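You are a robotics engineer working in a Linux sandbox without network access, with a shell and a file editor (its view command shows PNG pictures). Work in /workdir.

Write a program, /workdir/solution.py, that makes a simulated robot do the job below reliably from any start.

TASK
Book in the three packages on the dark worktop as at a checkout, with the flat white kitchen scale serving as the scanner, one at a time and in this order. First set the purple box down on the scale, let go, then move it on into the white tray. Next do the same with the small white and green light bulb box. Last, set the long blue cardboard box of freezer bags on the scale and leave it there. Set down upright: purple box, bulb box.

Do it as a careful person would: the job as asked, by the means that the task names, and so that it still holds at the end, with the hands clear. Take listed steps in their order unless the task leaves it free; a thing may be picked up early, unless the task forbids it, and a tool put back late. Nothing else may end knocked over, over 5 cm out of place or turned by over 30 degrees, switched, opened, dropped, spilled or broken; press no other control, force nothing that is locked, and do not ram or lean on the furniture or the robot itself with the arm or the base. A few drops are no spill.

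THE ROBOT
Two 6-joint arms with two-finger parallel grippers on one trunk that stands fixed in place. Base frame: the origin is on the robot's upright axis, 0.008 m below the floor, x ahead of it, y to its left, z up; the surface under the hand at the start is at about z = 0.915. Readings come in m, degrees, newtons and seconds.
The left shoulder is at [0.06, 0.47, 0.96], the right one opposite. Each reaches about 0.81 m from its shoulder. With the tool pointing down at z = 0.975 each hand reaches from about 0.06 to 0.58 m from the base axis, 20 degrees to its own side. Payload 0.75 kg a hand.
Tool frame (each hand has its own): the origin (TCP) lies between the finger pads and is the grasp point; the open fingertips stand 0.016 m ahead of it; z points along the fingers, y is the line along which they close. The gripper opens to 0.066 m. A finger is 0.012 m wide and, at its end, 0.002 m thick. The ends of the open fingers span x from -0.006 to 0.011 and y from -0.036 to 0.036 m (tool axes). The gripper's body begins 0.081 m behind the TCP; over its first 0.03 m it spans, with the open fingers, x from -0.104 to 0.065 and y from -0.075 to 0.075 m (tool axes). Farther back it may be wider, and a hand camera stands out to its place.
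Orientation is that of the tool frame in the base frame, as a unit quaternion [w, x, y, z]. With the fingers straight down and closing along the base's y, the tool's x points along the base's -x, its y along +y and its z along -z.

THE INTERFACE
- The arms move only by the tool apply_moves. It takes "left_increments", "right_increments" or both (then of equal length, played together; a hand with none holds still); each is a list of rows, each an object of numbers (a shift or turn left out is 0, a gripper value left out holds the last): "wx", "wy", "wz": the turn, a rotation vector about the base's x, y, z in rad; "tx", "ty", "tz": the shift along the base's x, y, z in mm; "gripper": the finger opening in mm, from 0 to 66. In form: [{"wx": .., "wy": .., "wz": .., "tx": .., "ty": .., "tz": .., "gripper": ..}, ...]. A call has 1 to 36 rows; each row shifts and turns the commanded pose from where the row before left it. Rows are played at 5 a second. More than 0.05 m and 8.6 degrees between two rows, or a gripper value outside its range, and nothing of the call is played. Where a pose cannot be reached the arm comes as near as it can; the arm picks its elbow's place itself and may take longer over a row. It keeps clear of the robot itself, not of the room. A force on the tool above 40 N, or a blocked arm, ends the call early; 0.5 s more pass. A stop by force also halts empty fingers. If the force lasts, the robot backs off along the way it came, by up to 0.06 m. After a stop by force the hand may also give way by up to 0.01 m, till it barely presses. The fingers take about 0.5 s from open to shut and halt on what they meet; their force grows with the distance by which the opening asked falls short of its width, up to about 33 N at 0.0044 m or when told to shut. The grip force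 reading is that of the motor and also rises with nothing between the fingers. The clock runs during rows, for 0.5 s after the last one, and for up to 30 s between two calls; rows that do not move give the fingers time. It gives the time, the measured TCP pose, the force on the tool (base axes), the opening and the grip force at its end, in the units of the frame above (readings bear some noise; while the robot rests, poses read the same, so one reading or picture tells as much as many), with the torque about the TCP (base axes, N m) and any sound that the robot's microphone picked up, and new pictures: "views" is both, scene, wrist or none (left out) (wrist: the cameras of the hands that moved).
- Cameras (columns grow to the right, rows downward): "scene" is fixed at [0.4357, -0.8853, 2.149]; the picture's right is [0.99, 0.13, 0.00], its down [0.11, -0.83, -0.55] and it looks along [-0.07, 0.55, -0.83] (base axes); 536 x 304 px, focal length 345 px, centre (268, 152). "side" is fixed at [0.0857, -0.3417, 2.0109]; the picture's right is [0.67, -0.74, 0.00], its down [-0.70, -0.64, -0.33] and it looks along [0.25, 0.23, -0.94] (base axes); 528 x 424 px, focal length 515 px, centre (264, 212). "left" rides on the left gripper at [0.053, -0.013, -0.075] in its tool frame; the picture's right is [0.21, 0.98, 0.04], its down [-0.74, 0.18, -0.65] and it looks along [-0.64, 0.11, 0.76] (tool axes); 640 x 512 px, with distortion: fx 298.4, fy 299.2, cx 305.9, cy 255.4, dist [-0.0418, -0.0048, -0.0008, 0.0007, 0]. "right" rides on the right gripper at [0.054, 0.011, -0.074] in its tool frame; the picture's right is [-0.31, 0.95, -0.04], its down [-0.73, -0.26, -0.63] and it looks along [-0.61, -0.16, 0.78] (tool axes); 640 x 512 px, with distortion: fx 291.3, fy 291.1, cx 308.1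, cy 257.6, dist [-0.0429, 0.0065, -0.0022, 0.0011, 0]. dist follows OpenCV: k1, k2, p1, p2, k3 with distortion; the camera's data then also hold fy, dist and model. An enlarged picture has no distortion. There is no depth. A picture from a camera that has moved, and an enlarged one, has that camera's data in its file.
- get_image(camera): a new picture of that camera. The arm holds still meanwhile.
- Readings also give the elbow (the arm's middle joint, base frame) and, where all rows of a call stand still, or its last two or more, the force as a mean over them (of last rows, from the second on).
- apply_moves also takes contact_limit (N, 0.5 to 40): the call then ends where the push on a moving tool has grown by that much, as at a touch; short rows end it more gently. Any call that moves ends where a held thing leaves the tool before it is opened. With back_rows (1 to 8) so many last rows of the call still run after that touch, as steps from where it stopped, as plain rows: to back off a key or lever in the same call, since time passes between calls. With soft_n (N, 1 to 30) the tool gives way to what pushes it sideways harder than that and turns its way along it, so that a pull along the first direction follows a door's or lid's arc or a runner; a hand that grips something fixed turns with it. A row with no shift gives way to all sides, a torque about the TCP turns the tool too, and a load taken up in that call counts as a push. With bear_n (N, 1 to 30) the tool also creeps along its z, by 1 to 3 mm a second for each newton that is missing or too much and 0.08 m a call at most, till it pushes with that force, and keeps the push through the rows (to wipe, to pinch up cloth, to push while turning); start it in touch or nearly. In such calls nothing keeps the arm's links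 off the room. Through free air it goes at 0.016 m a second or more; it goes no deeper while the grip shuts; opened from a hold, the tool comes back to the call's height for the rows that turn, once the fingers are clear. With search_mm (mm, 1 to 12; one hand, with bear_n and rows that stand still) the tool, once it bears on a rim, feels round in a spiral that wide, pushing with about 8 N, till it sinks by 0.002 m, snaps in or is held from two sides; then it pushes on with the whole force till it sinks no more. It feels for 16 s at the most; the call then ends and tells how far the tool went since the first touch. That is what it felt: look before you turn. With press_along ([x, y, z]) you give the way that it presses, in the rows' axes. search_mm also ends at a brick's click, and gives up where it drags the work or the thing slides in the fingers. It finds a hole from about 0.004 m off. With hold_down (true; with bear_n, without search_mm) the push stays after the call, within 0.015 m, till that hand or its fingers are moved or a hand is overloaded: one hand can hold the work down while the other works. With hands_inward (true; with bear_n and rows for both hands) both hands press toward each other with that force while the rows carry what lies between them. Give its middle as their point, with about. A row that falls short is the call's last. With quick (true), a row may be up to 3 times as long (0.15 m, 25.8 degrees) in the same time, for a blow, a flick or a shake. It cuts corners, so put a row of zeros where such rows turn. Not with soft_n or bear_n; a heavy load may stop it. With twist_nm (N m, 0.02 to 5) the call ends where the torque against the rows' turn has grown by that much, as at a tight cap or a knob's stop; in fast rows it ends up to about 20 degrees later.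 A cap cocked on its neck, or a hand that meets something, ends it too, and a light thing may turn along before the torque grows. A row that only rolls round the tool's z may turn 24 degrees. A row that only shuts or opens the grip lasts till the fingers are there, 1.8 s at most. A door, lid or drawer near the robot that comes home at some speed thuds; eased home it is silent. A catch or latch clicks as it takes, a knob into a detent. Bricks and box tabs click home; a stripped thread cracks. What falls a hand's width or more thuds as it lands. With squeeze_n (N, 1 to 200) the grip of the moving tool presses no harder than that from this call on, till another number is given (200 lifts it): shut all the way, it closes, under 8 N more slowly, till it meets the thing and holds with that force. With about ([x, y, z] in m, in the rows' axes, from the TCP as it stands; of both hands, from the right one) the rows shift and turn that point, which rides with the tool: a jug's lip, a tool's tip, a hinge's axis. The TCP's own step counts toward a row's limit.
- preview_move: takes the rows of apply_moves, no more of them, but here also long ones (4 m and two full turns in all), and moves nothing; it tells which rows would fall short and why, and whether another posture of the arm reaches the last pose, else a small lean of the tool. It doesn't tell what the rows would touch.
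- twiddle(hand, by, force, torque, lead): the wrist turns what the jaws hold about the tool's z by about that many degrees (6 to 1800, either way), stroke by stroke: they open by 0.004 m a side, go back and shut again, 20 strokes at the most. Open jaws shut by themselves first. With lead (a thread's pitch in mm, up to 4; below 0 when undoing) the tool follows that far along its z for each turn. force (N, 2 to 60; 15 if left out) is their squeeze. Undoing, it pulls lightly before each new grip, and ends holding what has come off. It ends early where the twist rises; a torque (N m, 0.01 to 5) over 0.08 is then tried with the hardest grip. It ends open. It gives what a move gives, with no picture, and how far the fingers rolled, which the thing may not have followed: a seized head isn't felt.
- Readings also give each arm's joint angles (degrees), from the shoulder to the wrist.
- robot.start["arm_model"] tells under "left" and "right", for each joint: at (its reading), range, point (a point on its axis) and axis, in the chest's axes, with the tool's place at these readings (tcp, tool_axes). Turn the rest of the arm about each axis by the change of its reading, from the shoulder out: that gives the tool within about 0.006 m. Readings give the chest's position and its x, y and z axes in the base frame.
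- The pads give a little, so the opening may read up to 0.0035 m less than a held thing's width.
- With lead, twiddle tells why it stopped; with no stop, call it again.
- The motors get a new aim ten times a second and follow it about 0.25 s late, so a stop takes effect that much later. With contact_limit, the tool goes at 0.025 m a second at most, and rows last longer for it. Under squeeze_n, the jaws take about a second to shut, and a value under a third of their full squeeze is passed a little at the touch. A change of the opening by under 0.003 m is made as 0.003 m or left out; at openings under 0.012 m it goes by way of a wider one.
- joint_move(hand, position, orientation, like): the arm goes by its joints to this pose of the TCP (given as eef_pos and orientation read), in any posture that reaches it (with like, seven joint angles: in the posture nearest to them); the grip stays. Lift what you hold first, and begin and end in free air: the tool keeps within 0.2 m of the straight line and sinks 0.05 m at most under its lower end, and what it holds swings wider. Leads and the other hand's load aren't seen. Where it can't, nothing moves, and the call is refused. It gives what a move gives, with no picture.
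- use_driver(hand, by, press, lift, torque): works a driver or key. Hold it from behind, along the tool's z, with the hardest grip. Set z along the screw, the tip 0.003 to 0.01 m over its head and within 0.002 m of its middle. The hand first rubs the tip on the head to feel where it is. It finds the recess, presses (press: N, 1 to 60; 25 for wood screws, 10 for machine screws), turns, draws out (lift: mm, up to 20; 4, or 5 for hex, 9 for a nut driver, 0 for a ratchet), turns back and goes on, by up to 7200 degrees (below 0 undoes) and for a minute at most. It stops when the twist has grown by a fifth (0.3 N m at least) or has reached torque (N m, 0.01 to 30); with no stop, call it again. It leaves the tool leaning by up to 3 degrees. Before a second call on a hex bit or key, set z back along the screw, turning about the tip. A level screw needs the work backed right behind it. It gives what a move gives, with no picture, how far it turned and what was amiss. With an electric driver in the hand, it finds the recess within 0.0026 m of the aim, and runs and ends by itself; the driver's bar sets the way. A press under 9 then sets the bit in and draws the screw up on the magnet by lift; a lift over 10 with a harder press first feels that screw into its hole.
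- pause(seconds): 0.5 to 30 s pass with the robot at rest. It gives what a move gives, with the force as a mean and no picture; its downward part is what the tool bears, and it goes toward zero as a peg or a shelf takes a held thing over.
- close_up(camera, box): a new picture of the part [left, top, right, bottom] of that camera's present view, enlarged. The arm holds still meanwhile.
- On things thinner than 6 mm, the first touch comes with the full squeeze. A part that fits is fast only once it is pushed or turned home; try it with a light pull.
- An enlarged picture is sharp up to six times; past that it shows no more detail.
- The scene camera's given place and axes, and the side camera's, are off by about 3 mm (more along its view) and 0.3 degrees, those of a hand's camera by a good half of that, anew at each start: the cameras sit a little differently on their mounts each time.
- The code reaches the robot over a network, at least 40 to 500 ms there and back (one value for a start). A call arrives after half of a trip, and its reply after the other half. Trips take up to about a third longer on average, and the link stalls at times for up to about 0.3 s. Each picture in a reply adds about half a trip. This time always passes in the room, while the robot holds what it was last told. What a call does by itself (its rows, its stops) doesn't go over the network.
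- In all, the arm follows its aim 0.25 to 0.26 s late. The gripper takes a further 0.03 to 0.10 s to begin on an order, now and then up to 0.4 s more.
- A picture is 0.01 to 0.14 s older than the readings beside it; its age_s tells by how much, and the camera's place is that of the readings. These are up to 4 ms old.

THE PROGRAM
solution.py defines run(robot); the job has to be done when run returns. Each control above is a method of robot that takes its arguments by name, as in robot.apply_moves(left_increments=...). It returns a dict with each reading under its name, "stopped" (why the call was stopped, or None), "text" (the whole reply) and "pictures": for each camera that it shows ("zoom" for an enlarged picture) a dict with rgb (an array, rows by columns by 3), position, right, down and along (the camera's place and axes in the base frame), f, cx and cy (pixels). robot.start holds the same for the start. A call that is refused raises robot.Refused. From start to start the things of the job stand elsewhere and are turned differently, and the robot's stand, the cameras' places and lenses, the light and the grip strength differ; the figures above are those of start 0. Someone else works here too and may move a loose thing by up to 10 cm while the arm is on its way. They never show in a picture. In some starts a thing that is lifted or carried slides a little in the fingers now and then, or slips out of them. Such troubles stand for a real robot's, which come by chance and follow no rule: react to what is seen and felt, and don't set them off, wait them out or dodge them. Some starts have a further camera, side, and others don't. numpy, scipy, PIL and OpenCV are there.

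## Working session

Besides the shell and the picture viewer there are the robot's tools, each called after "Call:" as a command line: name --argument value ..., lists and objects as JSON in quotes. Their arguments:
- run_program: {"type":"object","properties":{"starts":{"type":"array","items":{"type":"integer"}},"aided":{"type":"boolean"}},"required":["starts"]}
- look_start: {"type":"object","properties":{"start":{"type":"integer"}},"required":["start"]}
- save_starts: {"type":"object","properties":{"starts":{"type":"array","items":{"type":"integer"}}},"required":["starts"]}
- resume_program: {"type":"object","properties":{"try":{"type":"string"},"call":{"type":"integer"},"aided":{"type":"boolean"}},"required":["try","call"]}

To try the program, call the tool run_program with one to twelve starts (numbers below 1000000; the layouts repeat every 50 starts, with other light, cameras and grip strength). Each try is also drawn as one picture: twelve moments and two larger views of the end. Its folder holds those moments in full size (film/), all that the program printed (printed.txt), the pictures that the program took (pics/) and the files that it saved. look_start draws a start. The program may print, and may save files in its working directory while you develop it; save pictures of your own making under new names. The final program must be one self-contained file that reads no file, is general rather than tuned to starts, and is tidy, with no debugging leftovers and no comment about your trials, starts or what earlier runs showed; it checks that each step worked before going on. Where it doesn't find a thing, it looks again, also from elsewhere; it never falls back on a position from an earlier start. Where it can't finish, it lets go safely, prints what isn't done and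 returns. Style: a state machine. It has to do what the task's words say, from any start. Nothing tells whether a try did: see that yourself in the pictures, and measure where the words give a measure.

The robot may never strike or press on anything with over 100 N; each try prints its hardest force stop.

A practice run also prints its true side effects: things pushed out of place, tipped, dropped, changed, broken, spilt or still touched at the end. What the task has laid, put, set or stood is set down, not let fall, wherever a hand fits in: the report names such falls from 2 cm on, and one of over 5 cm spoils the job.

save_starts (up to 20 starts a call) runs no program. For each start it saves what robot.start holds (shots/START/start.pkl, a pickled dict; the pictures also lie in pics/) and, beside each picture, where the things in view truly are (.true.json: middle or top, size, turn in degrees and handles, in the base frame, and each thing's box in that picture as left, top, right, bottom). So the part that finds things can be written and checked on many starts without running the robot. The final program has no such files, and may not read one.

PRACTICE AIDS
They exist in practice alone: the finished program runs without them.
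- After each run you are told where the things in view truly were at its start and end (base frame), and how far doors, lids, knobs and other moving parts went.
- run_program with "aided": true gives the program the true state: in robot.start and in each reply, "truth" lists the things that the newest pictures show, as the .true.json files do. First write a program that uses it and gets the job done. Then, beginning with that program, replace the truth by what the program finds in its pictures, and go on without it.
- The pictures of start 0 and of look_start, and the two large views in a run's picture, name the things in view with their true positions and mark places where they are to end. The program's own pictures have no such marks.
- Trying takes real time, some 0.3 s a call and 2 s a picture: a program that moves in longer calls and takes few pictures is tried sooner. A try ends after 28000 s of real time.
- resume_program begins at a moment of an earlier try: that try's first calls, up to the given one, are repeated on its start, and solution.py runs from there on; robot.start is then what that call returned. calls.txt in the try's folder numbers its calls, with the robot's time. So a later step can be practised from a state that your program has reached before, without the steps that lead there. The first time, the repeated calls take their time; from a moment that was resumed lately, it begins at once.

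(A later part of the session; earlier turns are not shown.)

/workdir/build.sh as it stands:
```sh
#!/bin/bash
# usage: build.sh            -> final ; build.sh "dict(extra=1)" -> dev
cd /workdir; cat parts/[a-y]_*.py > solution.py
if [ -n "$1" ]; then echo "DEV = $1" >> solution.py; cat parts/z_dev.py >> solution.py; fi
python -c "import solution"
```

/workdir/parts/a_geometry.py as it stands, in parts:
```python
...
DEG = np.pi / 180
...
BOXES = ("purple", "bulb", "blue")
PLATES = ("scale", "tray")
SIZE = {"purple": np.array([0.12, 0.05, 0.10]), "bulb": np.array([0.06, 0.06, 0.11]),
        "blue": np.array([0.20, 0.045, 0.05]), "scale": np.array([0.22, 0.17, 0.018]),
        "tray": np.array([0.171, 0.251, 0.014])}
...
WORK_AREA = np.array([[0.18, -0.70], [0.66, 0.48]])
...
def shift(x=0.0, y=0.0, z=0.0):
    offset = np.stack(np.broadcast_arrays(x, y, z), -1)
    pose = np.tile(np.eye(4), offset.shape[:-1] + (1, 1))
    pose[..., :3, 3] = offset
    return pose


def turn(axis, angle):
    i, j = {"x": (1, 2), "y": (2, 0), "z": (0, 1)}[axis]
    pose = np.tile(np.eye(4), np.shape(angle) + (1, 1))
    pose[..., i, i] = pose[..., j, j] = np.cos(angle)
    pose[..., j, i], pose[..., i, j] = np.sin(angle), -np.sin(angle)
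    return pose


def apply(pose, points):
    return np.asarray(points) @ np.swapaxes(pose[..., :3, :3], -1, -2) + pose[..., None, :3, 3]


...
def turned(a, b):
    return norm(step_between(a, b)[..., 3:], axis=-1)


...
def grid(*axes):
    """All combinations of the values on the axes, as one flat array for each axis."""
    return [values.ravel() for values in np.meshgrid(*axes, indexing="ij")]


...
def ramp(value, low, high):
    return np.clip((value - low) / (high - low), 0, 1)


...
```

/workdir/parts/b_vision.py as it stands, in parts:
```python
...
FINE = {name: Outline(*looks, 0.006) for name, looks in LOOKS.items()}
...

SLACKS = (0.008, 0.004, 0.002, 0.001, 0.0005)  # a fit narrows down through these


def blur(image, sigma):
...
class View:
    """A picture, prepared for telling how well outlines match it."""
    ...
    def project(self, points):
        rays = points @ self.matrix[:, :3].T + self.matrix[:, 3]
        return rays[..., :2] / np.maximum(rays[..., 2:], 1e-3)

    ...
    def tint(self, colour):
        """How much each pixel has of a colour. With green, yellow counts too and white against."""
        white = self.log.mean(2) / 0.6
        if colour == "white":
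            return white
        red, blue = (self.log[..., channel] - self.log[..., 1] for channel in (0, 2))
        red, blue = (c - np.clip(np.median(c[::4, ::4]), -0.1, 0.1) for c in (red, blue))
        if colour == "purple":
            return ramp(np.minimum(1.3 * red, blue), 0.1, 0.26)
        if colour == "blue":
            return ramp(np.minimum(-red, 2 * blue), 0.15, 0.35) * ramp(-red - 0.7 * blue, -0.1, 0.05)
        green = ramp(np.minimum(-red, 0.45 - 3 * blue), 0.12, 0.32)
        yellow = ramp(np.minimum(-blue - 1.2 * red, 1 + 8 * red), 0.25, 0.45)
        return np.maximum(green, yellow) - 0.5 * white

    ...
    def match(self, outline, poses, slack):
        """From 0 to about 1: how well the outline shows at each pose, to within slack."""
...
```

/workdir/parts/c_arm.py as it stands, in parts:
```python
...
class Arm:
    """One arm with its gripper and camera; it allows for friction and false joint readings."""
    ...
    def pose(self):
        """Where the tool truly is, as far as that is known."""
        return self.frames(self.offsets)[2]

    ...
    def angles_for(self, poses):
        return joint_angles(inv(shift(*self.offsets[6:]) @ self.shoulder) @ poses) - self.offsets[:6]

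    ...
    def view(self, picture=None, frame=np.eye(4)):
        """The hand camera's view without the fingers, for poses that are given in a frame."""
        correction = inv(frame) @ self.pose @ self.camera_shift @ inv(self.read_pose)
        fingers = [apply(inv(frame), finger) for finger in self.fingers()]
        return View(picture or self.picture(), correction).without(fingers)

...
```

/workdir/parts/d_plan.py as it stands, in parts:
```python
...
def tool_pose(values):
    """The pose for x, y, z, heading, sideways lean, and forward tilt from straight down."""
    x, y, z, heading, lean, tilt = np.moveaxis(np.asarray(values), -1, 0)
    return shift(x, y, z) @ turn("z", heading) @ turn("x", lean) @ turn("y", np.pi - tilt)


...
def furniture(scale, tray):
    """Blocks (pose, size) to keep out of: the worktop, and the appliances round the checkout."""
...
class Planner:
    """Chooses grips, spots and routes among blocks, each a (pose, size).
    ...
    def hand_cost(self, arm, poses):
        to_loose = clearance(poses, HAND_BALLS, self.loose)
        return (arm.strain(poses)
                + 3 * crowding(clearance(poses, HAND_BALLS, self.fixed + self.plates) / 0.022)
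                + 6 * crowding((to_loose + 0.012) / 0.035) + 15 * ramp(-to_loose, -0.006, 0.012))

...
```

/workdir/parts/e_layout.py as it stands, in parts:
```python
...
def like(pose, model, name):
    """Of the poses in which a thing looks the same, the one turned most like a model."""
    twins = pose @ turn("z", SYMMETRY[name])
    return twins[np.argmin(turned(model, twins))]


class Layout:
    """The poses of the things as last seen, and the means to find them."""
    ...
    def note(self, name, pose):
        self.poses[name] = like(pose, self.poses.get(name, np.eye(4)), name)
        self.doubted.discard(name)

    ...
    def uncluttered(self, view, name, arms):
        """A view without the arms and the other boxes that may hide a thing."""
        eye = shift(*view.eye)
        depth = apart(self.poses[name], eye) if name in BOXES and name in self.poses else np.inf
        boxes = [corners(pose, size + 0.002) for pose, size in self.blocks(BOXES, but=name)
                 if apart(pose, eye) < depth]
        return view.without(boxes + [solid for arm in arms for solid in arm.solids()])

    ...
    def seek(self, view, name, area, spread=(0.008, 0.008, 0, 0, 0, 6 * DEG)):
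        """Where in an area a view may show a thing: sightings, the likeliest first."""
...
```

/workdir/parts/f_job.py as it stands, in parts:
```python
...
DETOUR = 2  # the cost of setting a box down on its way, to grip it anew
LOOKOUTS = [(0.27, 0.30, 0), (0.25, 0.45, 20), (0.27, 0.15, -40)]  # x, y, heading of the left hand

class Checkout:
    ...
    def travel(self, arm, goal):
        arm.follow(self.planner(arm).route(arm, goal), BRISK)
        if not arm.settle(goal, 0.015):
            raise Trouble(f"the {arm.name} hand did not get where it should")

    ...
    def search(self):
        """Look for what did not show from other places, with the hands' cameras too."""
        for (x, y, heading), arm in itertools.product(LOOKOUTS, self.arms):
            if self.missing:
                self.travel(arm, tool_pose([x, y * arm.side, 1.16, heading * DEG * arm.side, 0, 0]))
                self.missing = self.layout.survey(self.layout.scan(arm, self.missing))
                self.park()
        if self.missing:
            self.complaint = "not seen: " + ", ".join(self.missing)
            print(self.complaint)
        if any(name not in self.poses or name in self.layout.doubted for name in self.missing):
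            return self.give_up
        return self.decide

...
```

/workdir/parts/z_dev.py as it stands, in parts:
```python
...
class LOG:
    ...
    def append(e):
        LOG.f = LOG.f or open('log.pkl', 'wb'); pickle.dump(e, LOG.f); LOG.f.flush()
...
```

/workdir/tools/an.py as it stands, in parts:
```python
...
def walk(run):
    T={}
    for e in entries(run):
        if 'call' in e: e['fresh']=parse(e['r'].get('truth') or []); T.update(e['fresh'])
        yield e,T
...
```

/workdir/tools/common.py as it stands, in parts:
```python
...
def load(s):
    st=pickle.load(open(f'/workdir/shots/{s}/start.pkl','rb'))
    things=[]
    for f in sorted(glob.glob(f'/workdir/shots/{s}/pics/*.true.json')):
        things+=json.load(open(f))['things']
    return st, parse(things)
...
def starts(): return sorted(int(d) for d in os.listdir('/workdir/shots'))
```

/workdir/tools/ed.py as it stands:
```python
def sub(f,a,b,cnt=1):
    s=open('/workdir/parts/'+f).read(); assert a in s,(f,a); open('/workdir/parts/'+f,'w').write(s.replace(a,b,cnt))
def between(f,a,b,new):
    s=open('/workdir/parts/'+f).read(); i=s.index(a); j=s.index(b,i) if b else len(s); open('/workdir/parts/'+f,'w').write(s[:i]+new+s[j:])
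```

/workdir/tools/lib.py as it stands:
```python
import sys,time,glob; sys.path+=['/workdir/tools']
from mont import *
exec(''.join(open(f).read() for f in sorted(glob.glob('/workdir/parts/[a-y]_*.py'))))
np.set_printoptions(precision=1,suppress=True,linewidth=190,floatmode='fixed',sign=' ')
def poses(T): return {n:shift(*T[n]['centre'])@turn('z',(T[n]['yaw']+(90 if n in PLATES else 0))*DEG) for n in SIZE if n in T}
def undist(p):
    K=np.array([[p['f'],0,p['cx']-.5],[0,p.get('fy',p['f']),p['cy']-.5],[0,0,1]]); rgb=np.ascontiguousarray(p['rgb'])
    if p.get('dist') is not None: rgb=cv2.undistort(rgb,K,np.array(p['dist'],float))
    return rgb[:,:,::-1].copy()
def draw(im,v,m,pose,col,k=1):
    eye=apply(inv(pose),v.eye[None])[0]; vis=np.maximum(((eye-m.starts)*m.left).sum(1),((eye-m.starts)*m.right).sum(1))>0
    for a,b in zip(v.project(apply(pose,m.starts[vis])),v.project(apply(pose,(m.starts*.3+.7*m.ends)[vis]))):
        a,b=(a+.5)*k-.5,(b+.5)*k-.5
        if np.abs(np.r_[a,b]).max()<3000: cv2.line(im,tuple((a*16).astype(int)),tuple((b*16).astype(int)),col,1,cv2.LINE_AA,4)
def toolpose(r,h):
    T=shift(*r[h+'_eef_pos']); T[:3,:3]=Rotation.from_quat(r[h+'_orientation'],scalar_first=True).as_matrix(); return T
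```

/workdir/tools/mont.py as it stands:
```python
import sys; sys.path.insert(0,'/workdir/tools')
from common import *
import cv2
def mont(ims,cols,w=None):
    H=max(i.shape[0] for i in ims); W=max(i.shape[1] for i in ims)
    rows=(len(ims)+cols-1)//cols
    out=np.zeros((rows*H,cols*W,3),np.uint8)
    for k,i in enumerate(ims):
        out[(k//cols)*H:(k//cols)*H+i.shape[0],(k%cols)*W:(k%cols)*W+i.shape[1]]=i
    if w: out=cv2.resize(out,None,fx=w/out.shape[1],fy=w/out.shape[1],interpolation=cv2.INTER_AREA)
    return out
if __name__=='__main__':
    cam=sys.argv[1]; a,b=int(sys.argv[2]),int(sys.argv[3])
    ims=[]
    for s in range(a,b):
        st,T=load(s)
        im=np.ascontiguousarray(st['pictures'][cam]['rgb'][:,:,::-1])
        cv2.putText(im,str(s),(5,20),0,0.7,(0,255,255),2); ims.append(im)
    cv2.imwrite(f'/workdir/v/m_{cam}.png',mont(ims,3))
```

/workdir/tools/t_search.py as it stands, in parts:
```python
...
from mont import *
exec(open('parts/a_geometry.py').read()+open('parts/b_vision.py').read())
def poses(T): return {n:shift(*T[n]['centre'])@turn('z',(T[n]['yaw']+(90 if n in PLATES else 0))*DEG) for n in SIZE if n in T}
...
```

View /workdir/v/a.png

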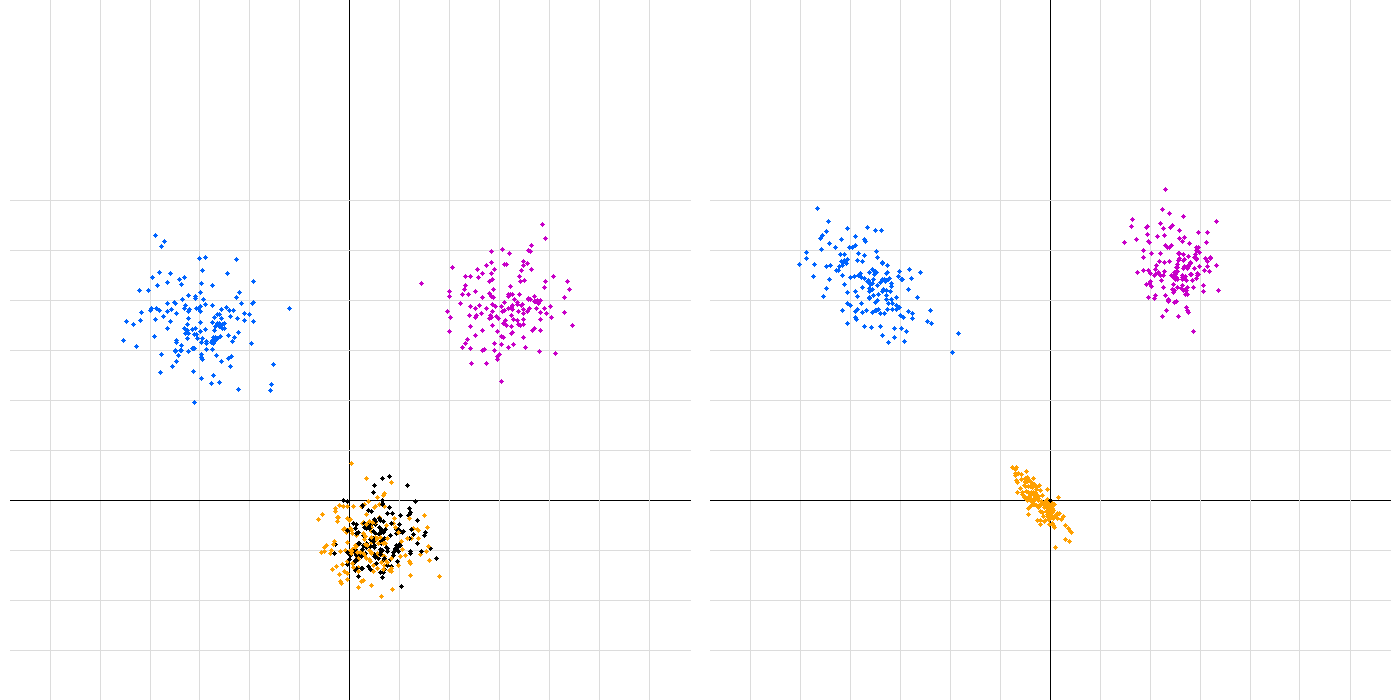

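```bash
cd /workdir && cp -r parts bak/parts_011 && cat > tools/col3.py <<'E'
exec(open('/workdir/tools/lib.py').read())
import os,collections
R=collections.defaultdict(list)
for s in sorted(map(int,os.listdir('shots'))):
    st,T=load(s)
    for cam in('side','scene'):
        v=View(st['pictures'][cam]); c=np.dstack([v.log[...,0]-v.log[...,1],v.log[...,2]-v.log[...,1]])
        k=c[::4,::4].reshape(-1,2); cast=np.median(k[norm(k-[.06,-.09],axis=1)<.2],0); c=c-cast
        for n,t in T.items():
            if 'centre' not in t or 'size' not in t: continue
            P=shift(*t['centre'])@turn('z',t.get('yaw',0)*DEG)
            x,y=grid(np.linspace(-.3,.3,9),np.linspace(-.1,.1,3)); q=v.project(apply(P,np.c_[x,y,x*0+.5]*t['size'])).astype(int); q=q[((q>=0)&(q<v.free.shape[::-1])).all(1)]
            k=np.c_[c[q[:,1],q[:,0]],v.log[q[:,1],q[:,0]].mean(1)-np.median(v.log)]; k=k[norm(k[:,:2],axis=1)>.2]
            if len(k)>10: R[n].append(np.median(k,0))
np.set_printoptions(precision=2)
for n,r in R.items():
    r=np.array(r); r=np.c_[r,-r[:,0]/r[:,1]]
    if len(r)>20: print(n,len(r),*np.percentile(r,[3,50,97],axis=0))
E
python tools/col3.py
```

```text
purple 155 [ 0.19  0.34 -0.33 -0.85] [ 0.27  0.43  0.12 -0.62] [ 0.34  0.54  0.45 -0.39]
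blue 157 [-0.44  0.29 -0.51  0.67] [-0.34  0.40 -0.12  0.86] [-0.24  0.51  0.20  1.15]
```

```bash
cd /workdir && python - <<'E'
exec(open('/workdir/tools/lib.py').read())
st,T=load(65)
for n,t in T.items(): print(n,{k:v for k,v in t.items() if k in('centre','top','size')})
im=np.hstack([cv2.resize(load(s)[0]['pictures']['side']['rgb'][:,:,::-1],None,fx=1.3,fy=1.3) for s in(65,80)])
cv2.imwrite('v/a.png',im)
E
```

```text
purple {'centre': [0.53, -0.089, 0.95], 'size': [0.12, 0.05, 0.1]}
pan {'top': [0.547, 0.084, 0.918], 'size': [0.146, 0.14]}
traytop {'top': [0.49, 0.34, 0.906], 'size': [0.216, 0.136]}
bulb {'centre': [0.56, -0.192, 0.955], 'size': [0.06, 0.06, 0.11]}
blue {'centre': [0.555, -0.289, 0.925], 'size': [0.2, 0.045, 0.05]}
kitchen scale tare button {'centre': [0.439, 0.037, 0.919]}
scale {'centre': [0.529, 0.085, 0.909], 'size': [0.17, 0.22, 0.018]}
tray {'centre': [0.49, 0.34, 0.907], 'size': [0.24, 0.16, 0.014]}
mini oven function dial {'centre': [0.672, 0.055, 1.117]}
mini oven timer dial {'centre': [0.672, 0.055, 1.021]}
mini oven temperature dial {'centre': [0.672, 0.055, 1.212]}
```

View /workdir/v/a.png

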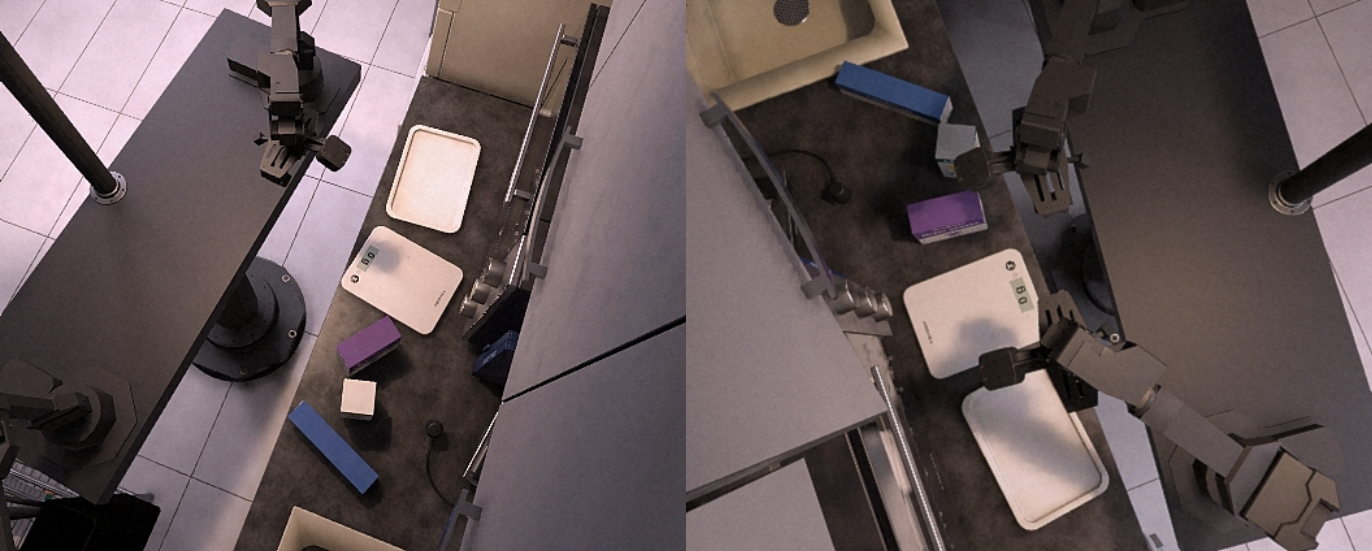

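```bash
cd /workdir && python - <<'E'
exec(open('tools/ed.py').read())
sub('b_vision.py','''        red, blue = (c - np.clip(np.median(c[::4, ::4]), -0.1, 0.1) for c in (red, blue))
''','''        grey = np.hypot(red - WARM_LIGHT[0], blue - WARM_LIGHT[1]) < 0.2
        red, blue = (c - np.median(np.r_[c[grey][::7], usual]) for c, usual in zip((red, blue), WARM_LIGHT))
''')
sub('b_vision.py','''  # a fit narrows down through these
''','''  # a fit narrows down through these
WARM_LIGHT = (0.06, -0.09)  # about how grey looks here: log ratios of red and of blue to green
''')
sub('b_vision.py','''ramp(np.minimum(-red, 2 * blue), 0.15, 0.35) * ramp(-red - 0.7 * blue, -0.1, 0.05)''','''ramp(np.minimum(-red, 2 * blue), 0.11, 0.29) * ramp(-red - 0.6 * blue, -0.1, 0.04)''')
E
cat > tools/t_col.py <<'E'
exec(open('/workdir/tools/an.py').read().split("if __name__")[0])
import collections
old={}; exec(open('bak/parts_011/a_geometry.py').read()+open('bak/parts_011/b_vision.py').read(),old)
R=collections.defaultdict(list)
for run in sorted(glob.glob('runs/01[01]*')):
    items=[]; cur=None
    def flush():
        if not cur: return
        pic,fits,cam,stt,i=cur
        vs=[V(pic) for V in(old['View'],View)]
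        for n,e in fits.items():
            m=[]
            for v in vs: v.matrix,v.eye=e['matrix'],e['eye']; m.append(v.match(FINE[n],e['pose'][None],.001)[0])
            R[n,'wrist' if cam in('left','right') else cam].append(m+[int(run[14:]),i])
    i=-1
    for e,T in walk(run):
        if 'state' in e: st=e
        if 'call' in e:
            i+=1; flush(); cur=None
            if e['call'] in('get_image','close_up') and (i%2 or e['kw']['camera']=='scene'): cur=[list(e['r']['pictures'].values())[0],{},e['kw']['camera'],st['state'],i]
        if 'fit' in e and cur and e['fit'] in BOXES and e['match']>cur[1].get(e['fit'],dict(match=-1))['match']:
            n=e['fit']
            if e['eye'][2]<0 or (n in T and norm(e['pose'][:2,3]-T[n]['centre'][:2])<.025): cur[1][n]=e
np.set_printoptions(precision=2)
for k,r in sorted(R.items()):
    r=np.array(r); d=r[:,1]-r[:,0]; print(k,len(r),'old',np.percentile(r[:,0],[0,10,50]),'new',np.percentile(r[:,1],[0,10,50]),'diff',np.percentile(d,[0,10,90,100]),r[np.argmin(d),2:].astype(int))
E
time python tools/t_col.py
```

```text
('blue', 'scene') 15 old [ 0.22  0.23  0.24] new [ 0.34  0.34  0.38] diff [ 0.12  0.12  0.16  0.16] [  65  280]
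('blue', 'side') 68 old [-0.03  0.28  0.50] new [-0.03  0.38  0.59] diff [ 0.00  0.02  0.13  0.17] [   6  185]
('blue', 'wrist') 104 old [ 0.00  0.32  0.65] new [ 0.00  0.48  0.73] diff [-0.02  0.01  0.16  0.22] [  17  183]
('bulb', 'scene') 8 old [ 0.33  0.36  0.41] new [ 0.33  0.36  0.41] diff [-0.02 -0.02  0.00  0.00] [  31  176]
('bulb', 'side') 75 old [-0.03  0.00  0.36] new [-0.03  0.00  0.36] diff [-0.02 -0.01  0.00  0.01] [   5  167]
('bulb', 'wrist') 132 old [ 0.50  0.66  0.74] new [ 0.50  0.66  0.74] diff [-0.01 -0.00  0.00  0.01] [  17  159]
('purple', 'side') 63 old [ 0.45  0.47  0.57] new [ 0.43  0.46  0.56] diff [-0.05 -0.00  0.00  0.04] [   6  185]
('purple', 'wrist') 158 old [ 0.19  0.27  0.64] new [ 0.19  0.27  0.65] diff [-0.03 -0.00  0.01  0.03] [  5  59]
real	0m52.015s
user	0m48.153s
sys	0m5.773s
```

```bash
cd /workdir && cat > tools/t_tint.py <<'E'
exec(open('/workdir/tools/an.py').read().split("if __name__")[0])
ims=[]
for run in('011_start65','011_start31'):
    got=set()
    for e,T in walk('runs/'+run):
        if e.get('call')=='close_up' and e['kw']['camera'] not in got:
            got.add(e['kw']['camera']); p=e['r']['pictures']['zoom']; v=View(p)
            if run[-2:]=='31' and len(got)==1: continue
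            ims+=[undist(p),cv2.cvtColor((v.tint('blue')*255).astype('u1'),cv2.COLOR_GRAY2BGR)]
cv2.imwrite('v/a.png',mont(ims[::2]+ims[1::2],3,1350))
E
python tools/t_tint.py
```

```text
(no output)
```

View /workdir/v/a.png

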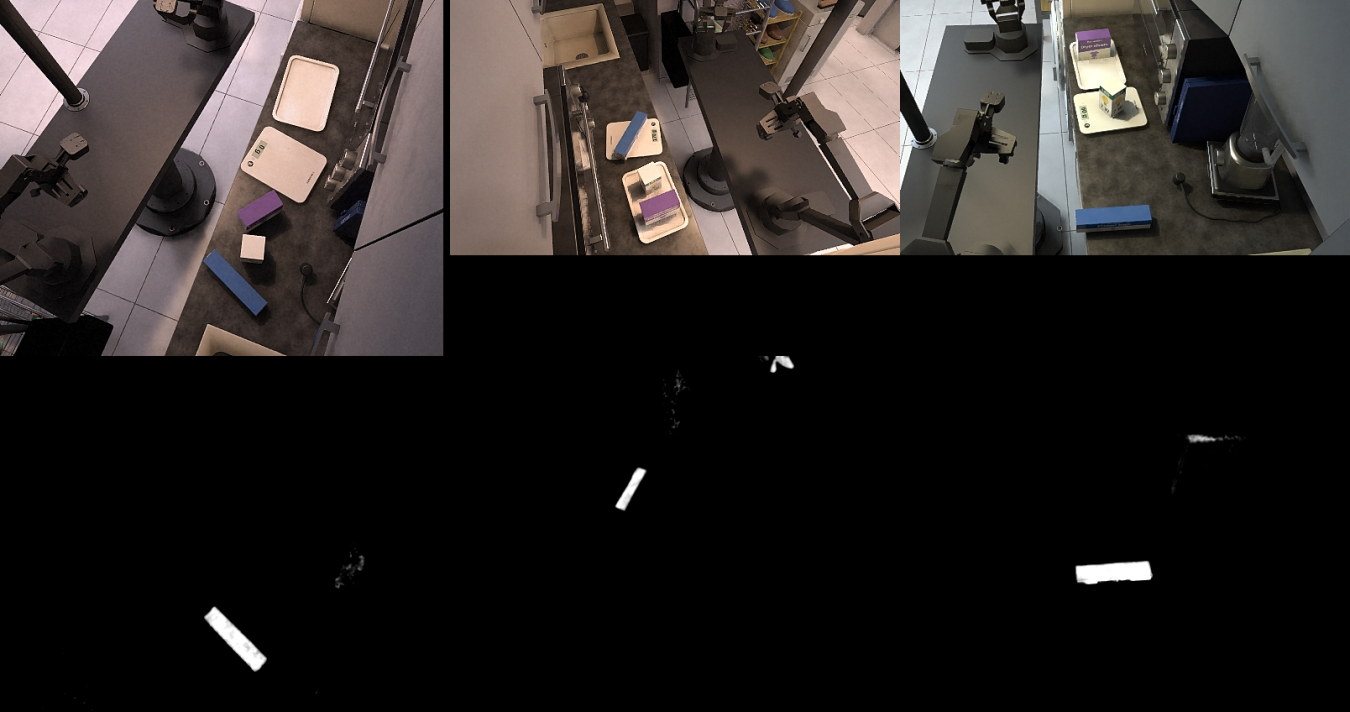

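```bash
cd /workdir && cat > tools/t_search.py <<'E'
exec(open('/workdir/tools/lib.py').read())
import collections
cv2.setNumThreads(1)
class R: pass
cam=sys.argv[1]; good=collections.defaultdict(list); bad=collections.defaultdict(list)
for s in map(int,sys.argv[2:]) if sys.argv[2:] else starts():
    st,T=load(s); P=poses(T); r=R(); r.start=st; arms=[Arm(r,'right'),Arm(r,'left')]; L=Layout(r,arms); v=L.cameras[cam]
    for n in PLATES+('purple','blue','bulb'):
        S=L.seek(L.uncluttered(v,n,arms),n,WORK_AREA)
        if n not in P: continue
        ok=[norm((g.pose-P[n])[:2,3])<.025 and g.pose[2,2]>.5 and (n=='bulb' or turned(like(g.pose,P[n],n),P[n])<.25 or n=='scale' and g.pose[0,0]>0 and abs(g.pose[:2,0]@P[n][:2,0])>.97) for g in S]
        good[n].append((max([g.belief for g,o in zip(S,ok) if o],default=0),s))
        bad[n].append((max([g.belief for g,o in zip(S,ok) if not o and g.belief>good[n][-1][0]],default=0),s))
        if any(ok): L.note(n,S[ok.index(True)].pose)
np.set_printoptions(precision=2)
for n in good:
    print(cam,n,'true',np.percentile([g for g,s in good[n]],[5,10,25,50,75]),'low',*[f'{s}:{g*100:.0f}' for g,s in sorted(good[n])[:6]],'| false winners',*[f'{s}:{g*100:.0f}' for g,s in sorted(bad[n])[::-1][:5] if g])
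E
export OMP_NUM_THREADS=1 OPENBLAS_NUM_THREADS=1; time (python tools/t_search.py side > /tmp/a.txt & python tools/t_search.py scene > /tmp/b.txt; wait); cat /tmp/a.txt /tmp/b.txt
```

```text
side scale true [ 0.51  0.52  0.55  0.60  0.63] low 11:48 16:49 32:50 0:51 63:51 76:52 | false winners
side tray true [ 0.53  0.59  0.64  0.67  0.71] low 2:0 9:48 66:52 51:53 36:53 11:55 | false winners 2:45
side purple true [ 0.35  0.43  0.48  0.55  0.59] low 12:0 26:0 76:0 1:31 69:36 5:38 | false winners 12:25 76:20 26:17
side blue true [ 0.43  0.50  0.57  0.61  0.64] low 19:0 75:0 73:42 51:42 87:44 54:47 | false winners 75:20 19:14
side bulb true [ 0.00  0.00  0.34  0.45  0.50] low 3:0 9:0 13:0 15:0 30:0 35:0 | false winners 32:38 24:36 30:35 59:35 35:34
scene scale true [ 0.29  0.38  0.43  0.49  0.56] low 56:0 63:0 69:0 86:0 70:32 3:35 | false winners 78:46 75:45 56:43 63:42 76:41
scene tray true [ 0.00  0.00  0.39  0.59  0.68] low 8:0 13:0 24:0 26:0 29:0 35:0 | false winners 75:56 63:48 86:44 24:39 57:39
scene purple true [ 0.36  0.40  0.45  0.54  0.57] low 52:0 2:29 66:29 86:33 64:36 77:38 | false winners 86:36 2:33 52:24
scene blue true [ 0.32  0.42  0.47  0.56  0.62] low 77:0 84:24 52:27 67:31 1:32 22:37 | false winners 17:48 77:19
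scene bulb true [ 0.00  0.00  0.31  0.37  0.42] low 0:0 6:0 10:0 11:0 14:0 19:0 | false winners 79:48 9:43 57:41 73:38 60:37
real	2m32.440s
user	4m52.984s
sys	0m2.662s
```

```bash
cd /workdir && cat > tools/t_look.py <<'E'
exec(open('/workdir/tools/lib.py').read())
class R: pass
LOOK=eval(sys.argv[1])
pts=[]
for s in starts():
    if s<50: pts+=[(n,p[:3,3]) for n,p in poses(load(s)[1]).items()]
for n in SIZE: q=np.array([p for m,p in pts if m==n]); print(n,q.min(0)*100,q.max(0)*100)
st,T=load(0); r=R(); r.start=st; ims=[]; seen=np.zeros(len(pts))
for x,y,h,t in LOOK:
  for arm in(Arm(r,'left'),Arm(r,'right')):
    goal=tool_pose([x,y*arm.side,1.16,h*DEG*arm.side,0,t*DEG]); v=arm.view(st['pictures'][arm.name],frame=arm.pose@inv(goal))
    im=cv2.cvtColor((v.free*200).astype('u1'),cv2.COLOR_GRAY2BGR)
    for k,(n,p) in enumerate(pts):
        u=v.project(p).astype(int)
        if (u>20).all() and (u<[620,492]).all():
            seen[k]+=v.free[u[1],u[0]]; cv2.circle(im,tuple(u.tolist()),5,dict(purple=(200,0,200),blue=(255,0,0),bulb=(0,160,0),scale=(0,0,255),tray=(0,255,255))[n],-1)
    ims.append(im); c=[]
    for s in range(40):
        P=poses(load(s)[1])
        if 'scale' in P and 'tray' in P: c.append(Planner(furniture(P['scale'],P['tray']),[],[]).hand_cost(arm,goal[None])[0])
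    print(arm.name,x,y,h,t,arm.angles_for(goal)/DEG,round(max(c),1))
print(np.bincount(seen.astype(int)))
cv2.imwrite('v/a.png',mont(ims[::2]+ims[1::2],len(LOOK),1000))
E
python tools/t_look.py "[(0.20,0.36,0,30),(0.22,0.12,-25,30),(0.22,0.28,-15,12)]"
```

```text
purple [ 29.3 -31.0  94.8] [53.0 -8.7 96.7]
bulb [ 27.5 -44.6  95.3] [ 56.0 -19.3  97.2]
blue [ 27.6 -57.3  92.3] [ 55.5 -28.9  94.2]
scale [ 36.0 -13.0  90.7] [ 52.9   8.5  92.6]
tray [ 32.3  15.3  90.5] [ 49.0  34.0  92.4]
left 0.2 0.36 0 30 [-69.9 -31.7  99.6  28.4  99.6 -62.0] 0.0
right 0.2 0.36 0 30 [ 69.9 -31.7  99.6 -28.4  99.6  62.0] 0.0
left 0.22 0.12 -25 30 [-77.3   4.4  72.5  23.4  84.2 -50.7] 0.0
right 0.22 0.12 -25 30 [ 77.3   4.4  72.5 -23.4  84.2  50.7] 0.0
left 0.22 0.28 -15 12 [-56.2 -12.9  84.0   8.0  99.7 -39.2] 0.0
right 0.22 0.28 -15 12 [ 56.2 -12.9  84.0  -8.0  99.7  39.2] 0.0
[  0  13  50  89  45]
```

View /workdir/v/a.png

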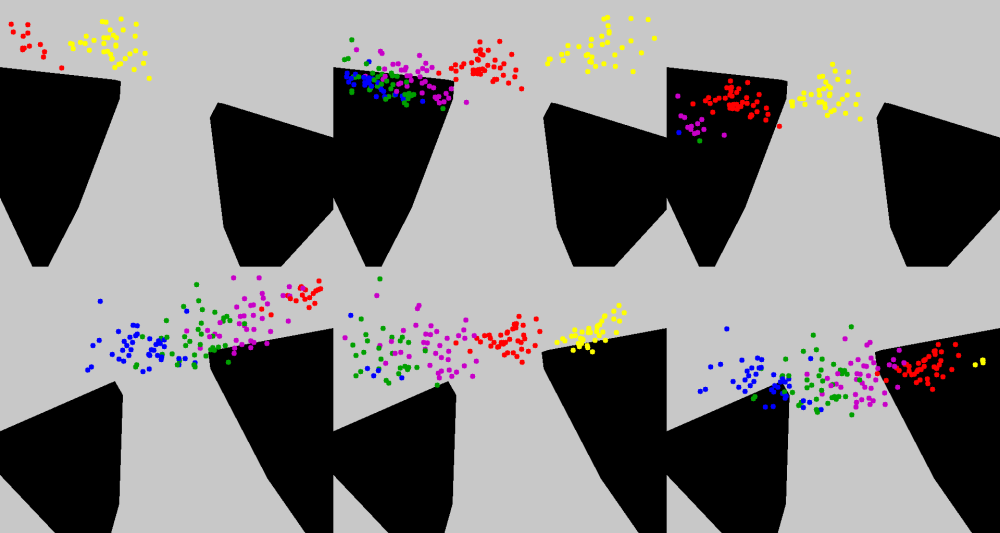

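```bash
cd /workdir && python tools/t_look.py "[(0.24,0.27,0,35),(0.24,0.12,-25,35),(0.25,0.42,0,35)]" | tail -7; python - <<'E'
exec(open('tools/ed.py').read())
sub('f_job.py','[(0.27, 0.30, 0), (0.25, 0.45, 20), (0.27, 0.15, -40)]','[(0.24, 0.27, 0), (0.24, 0.12, -25), (0.26, 0.42, 0)]')
sub('f_job.py','''                self.travel(arm, tool_pose([x, y * arm.side, 1.16, heading * DEG * arm.side, 0, 0]))
''','''                lookout = [x, y * arm.side, 1.16, heading * DEG * arm.side, 0, 35 * DEG]
                self.travel(arm, tool_pose(lookout))
''')
E
./build.sh "dict(noside=1)"
```

```text
left 0.24 0.27 0 35 [-71.9 -15.5  92.2  33.0  90.8 -67.7] 0.0
right 0.24 0.27 0 35 [ 71.9 -15.5  92.2 -33.0  90.8  67.7] 0.0
left 0.24 0.12 -25 35 [-75.8   3.1  75.7  27.0  78.7 -50.9] 0.0
right 0.24 0.12 -25 35 [ 75.8   3.1  75.7 -27.0  78.7  50.9] 0.0
left 0.25 0.42 0 35 [-33.5 -37.1 103.6  18.6  83.6 -30.6] 663.2
right 0.25 0.42 0 35 [ 33.5 -37.1 103.6 -18.6  83.6  30.6] 0.0
[  3  14  60  88  30   2]
```

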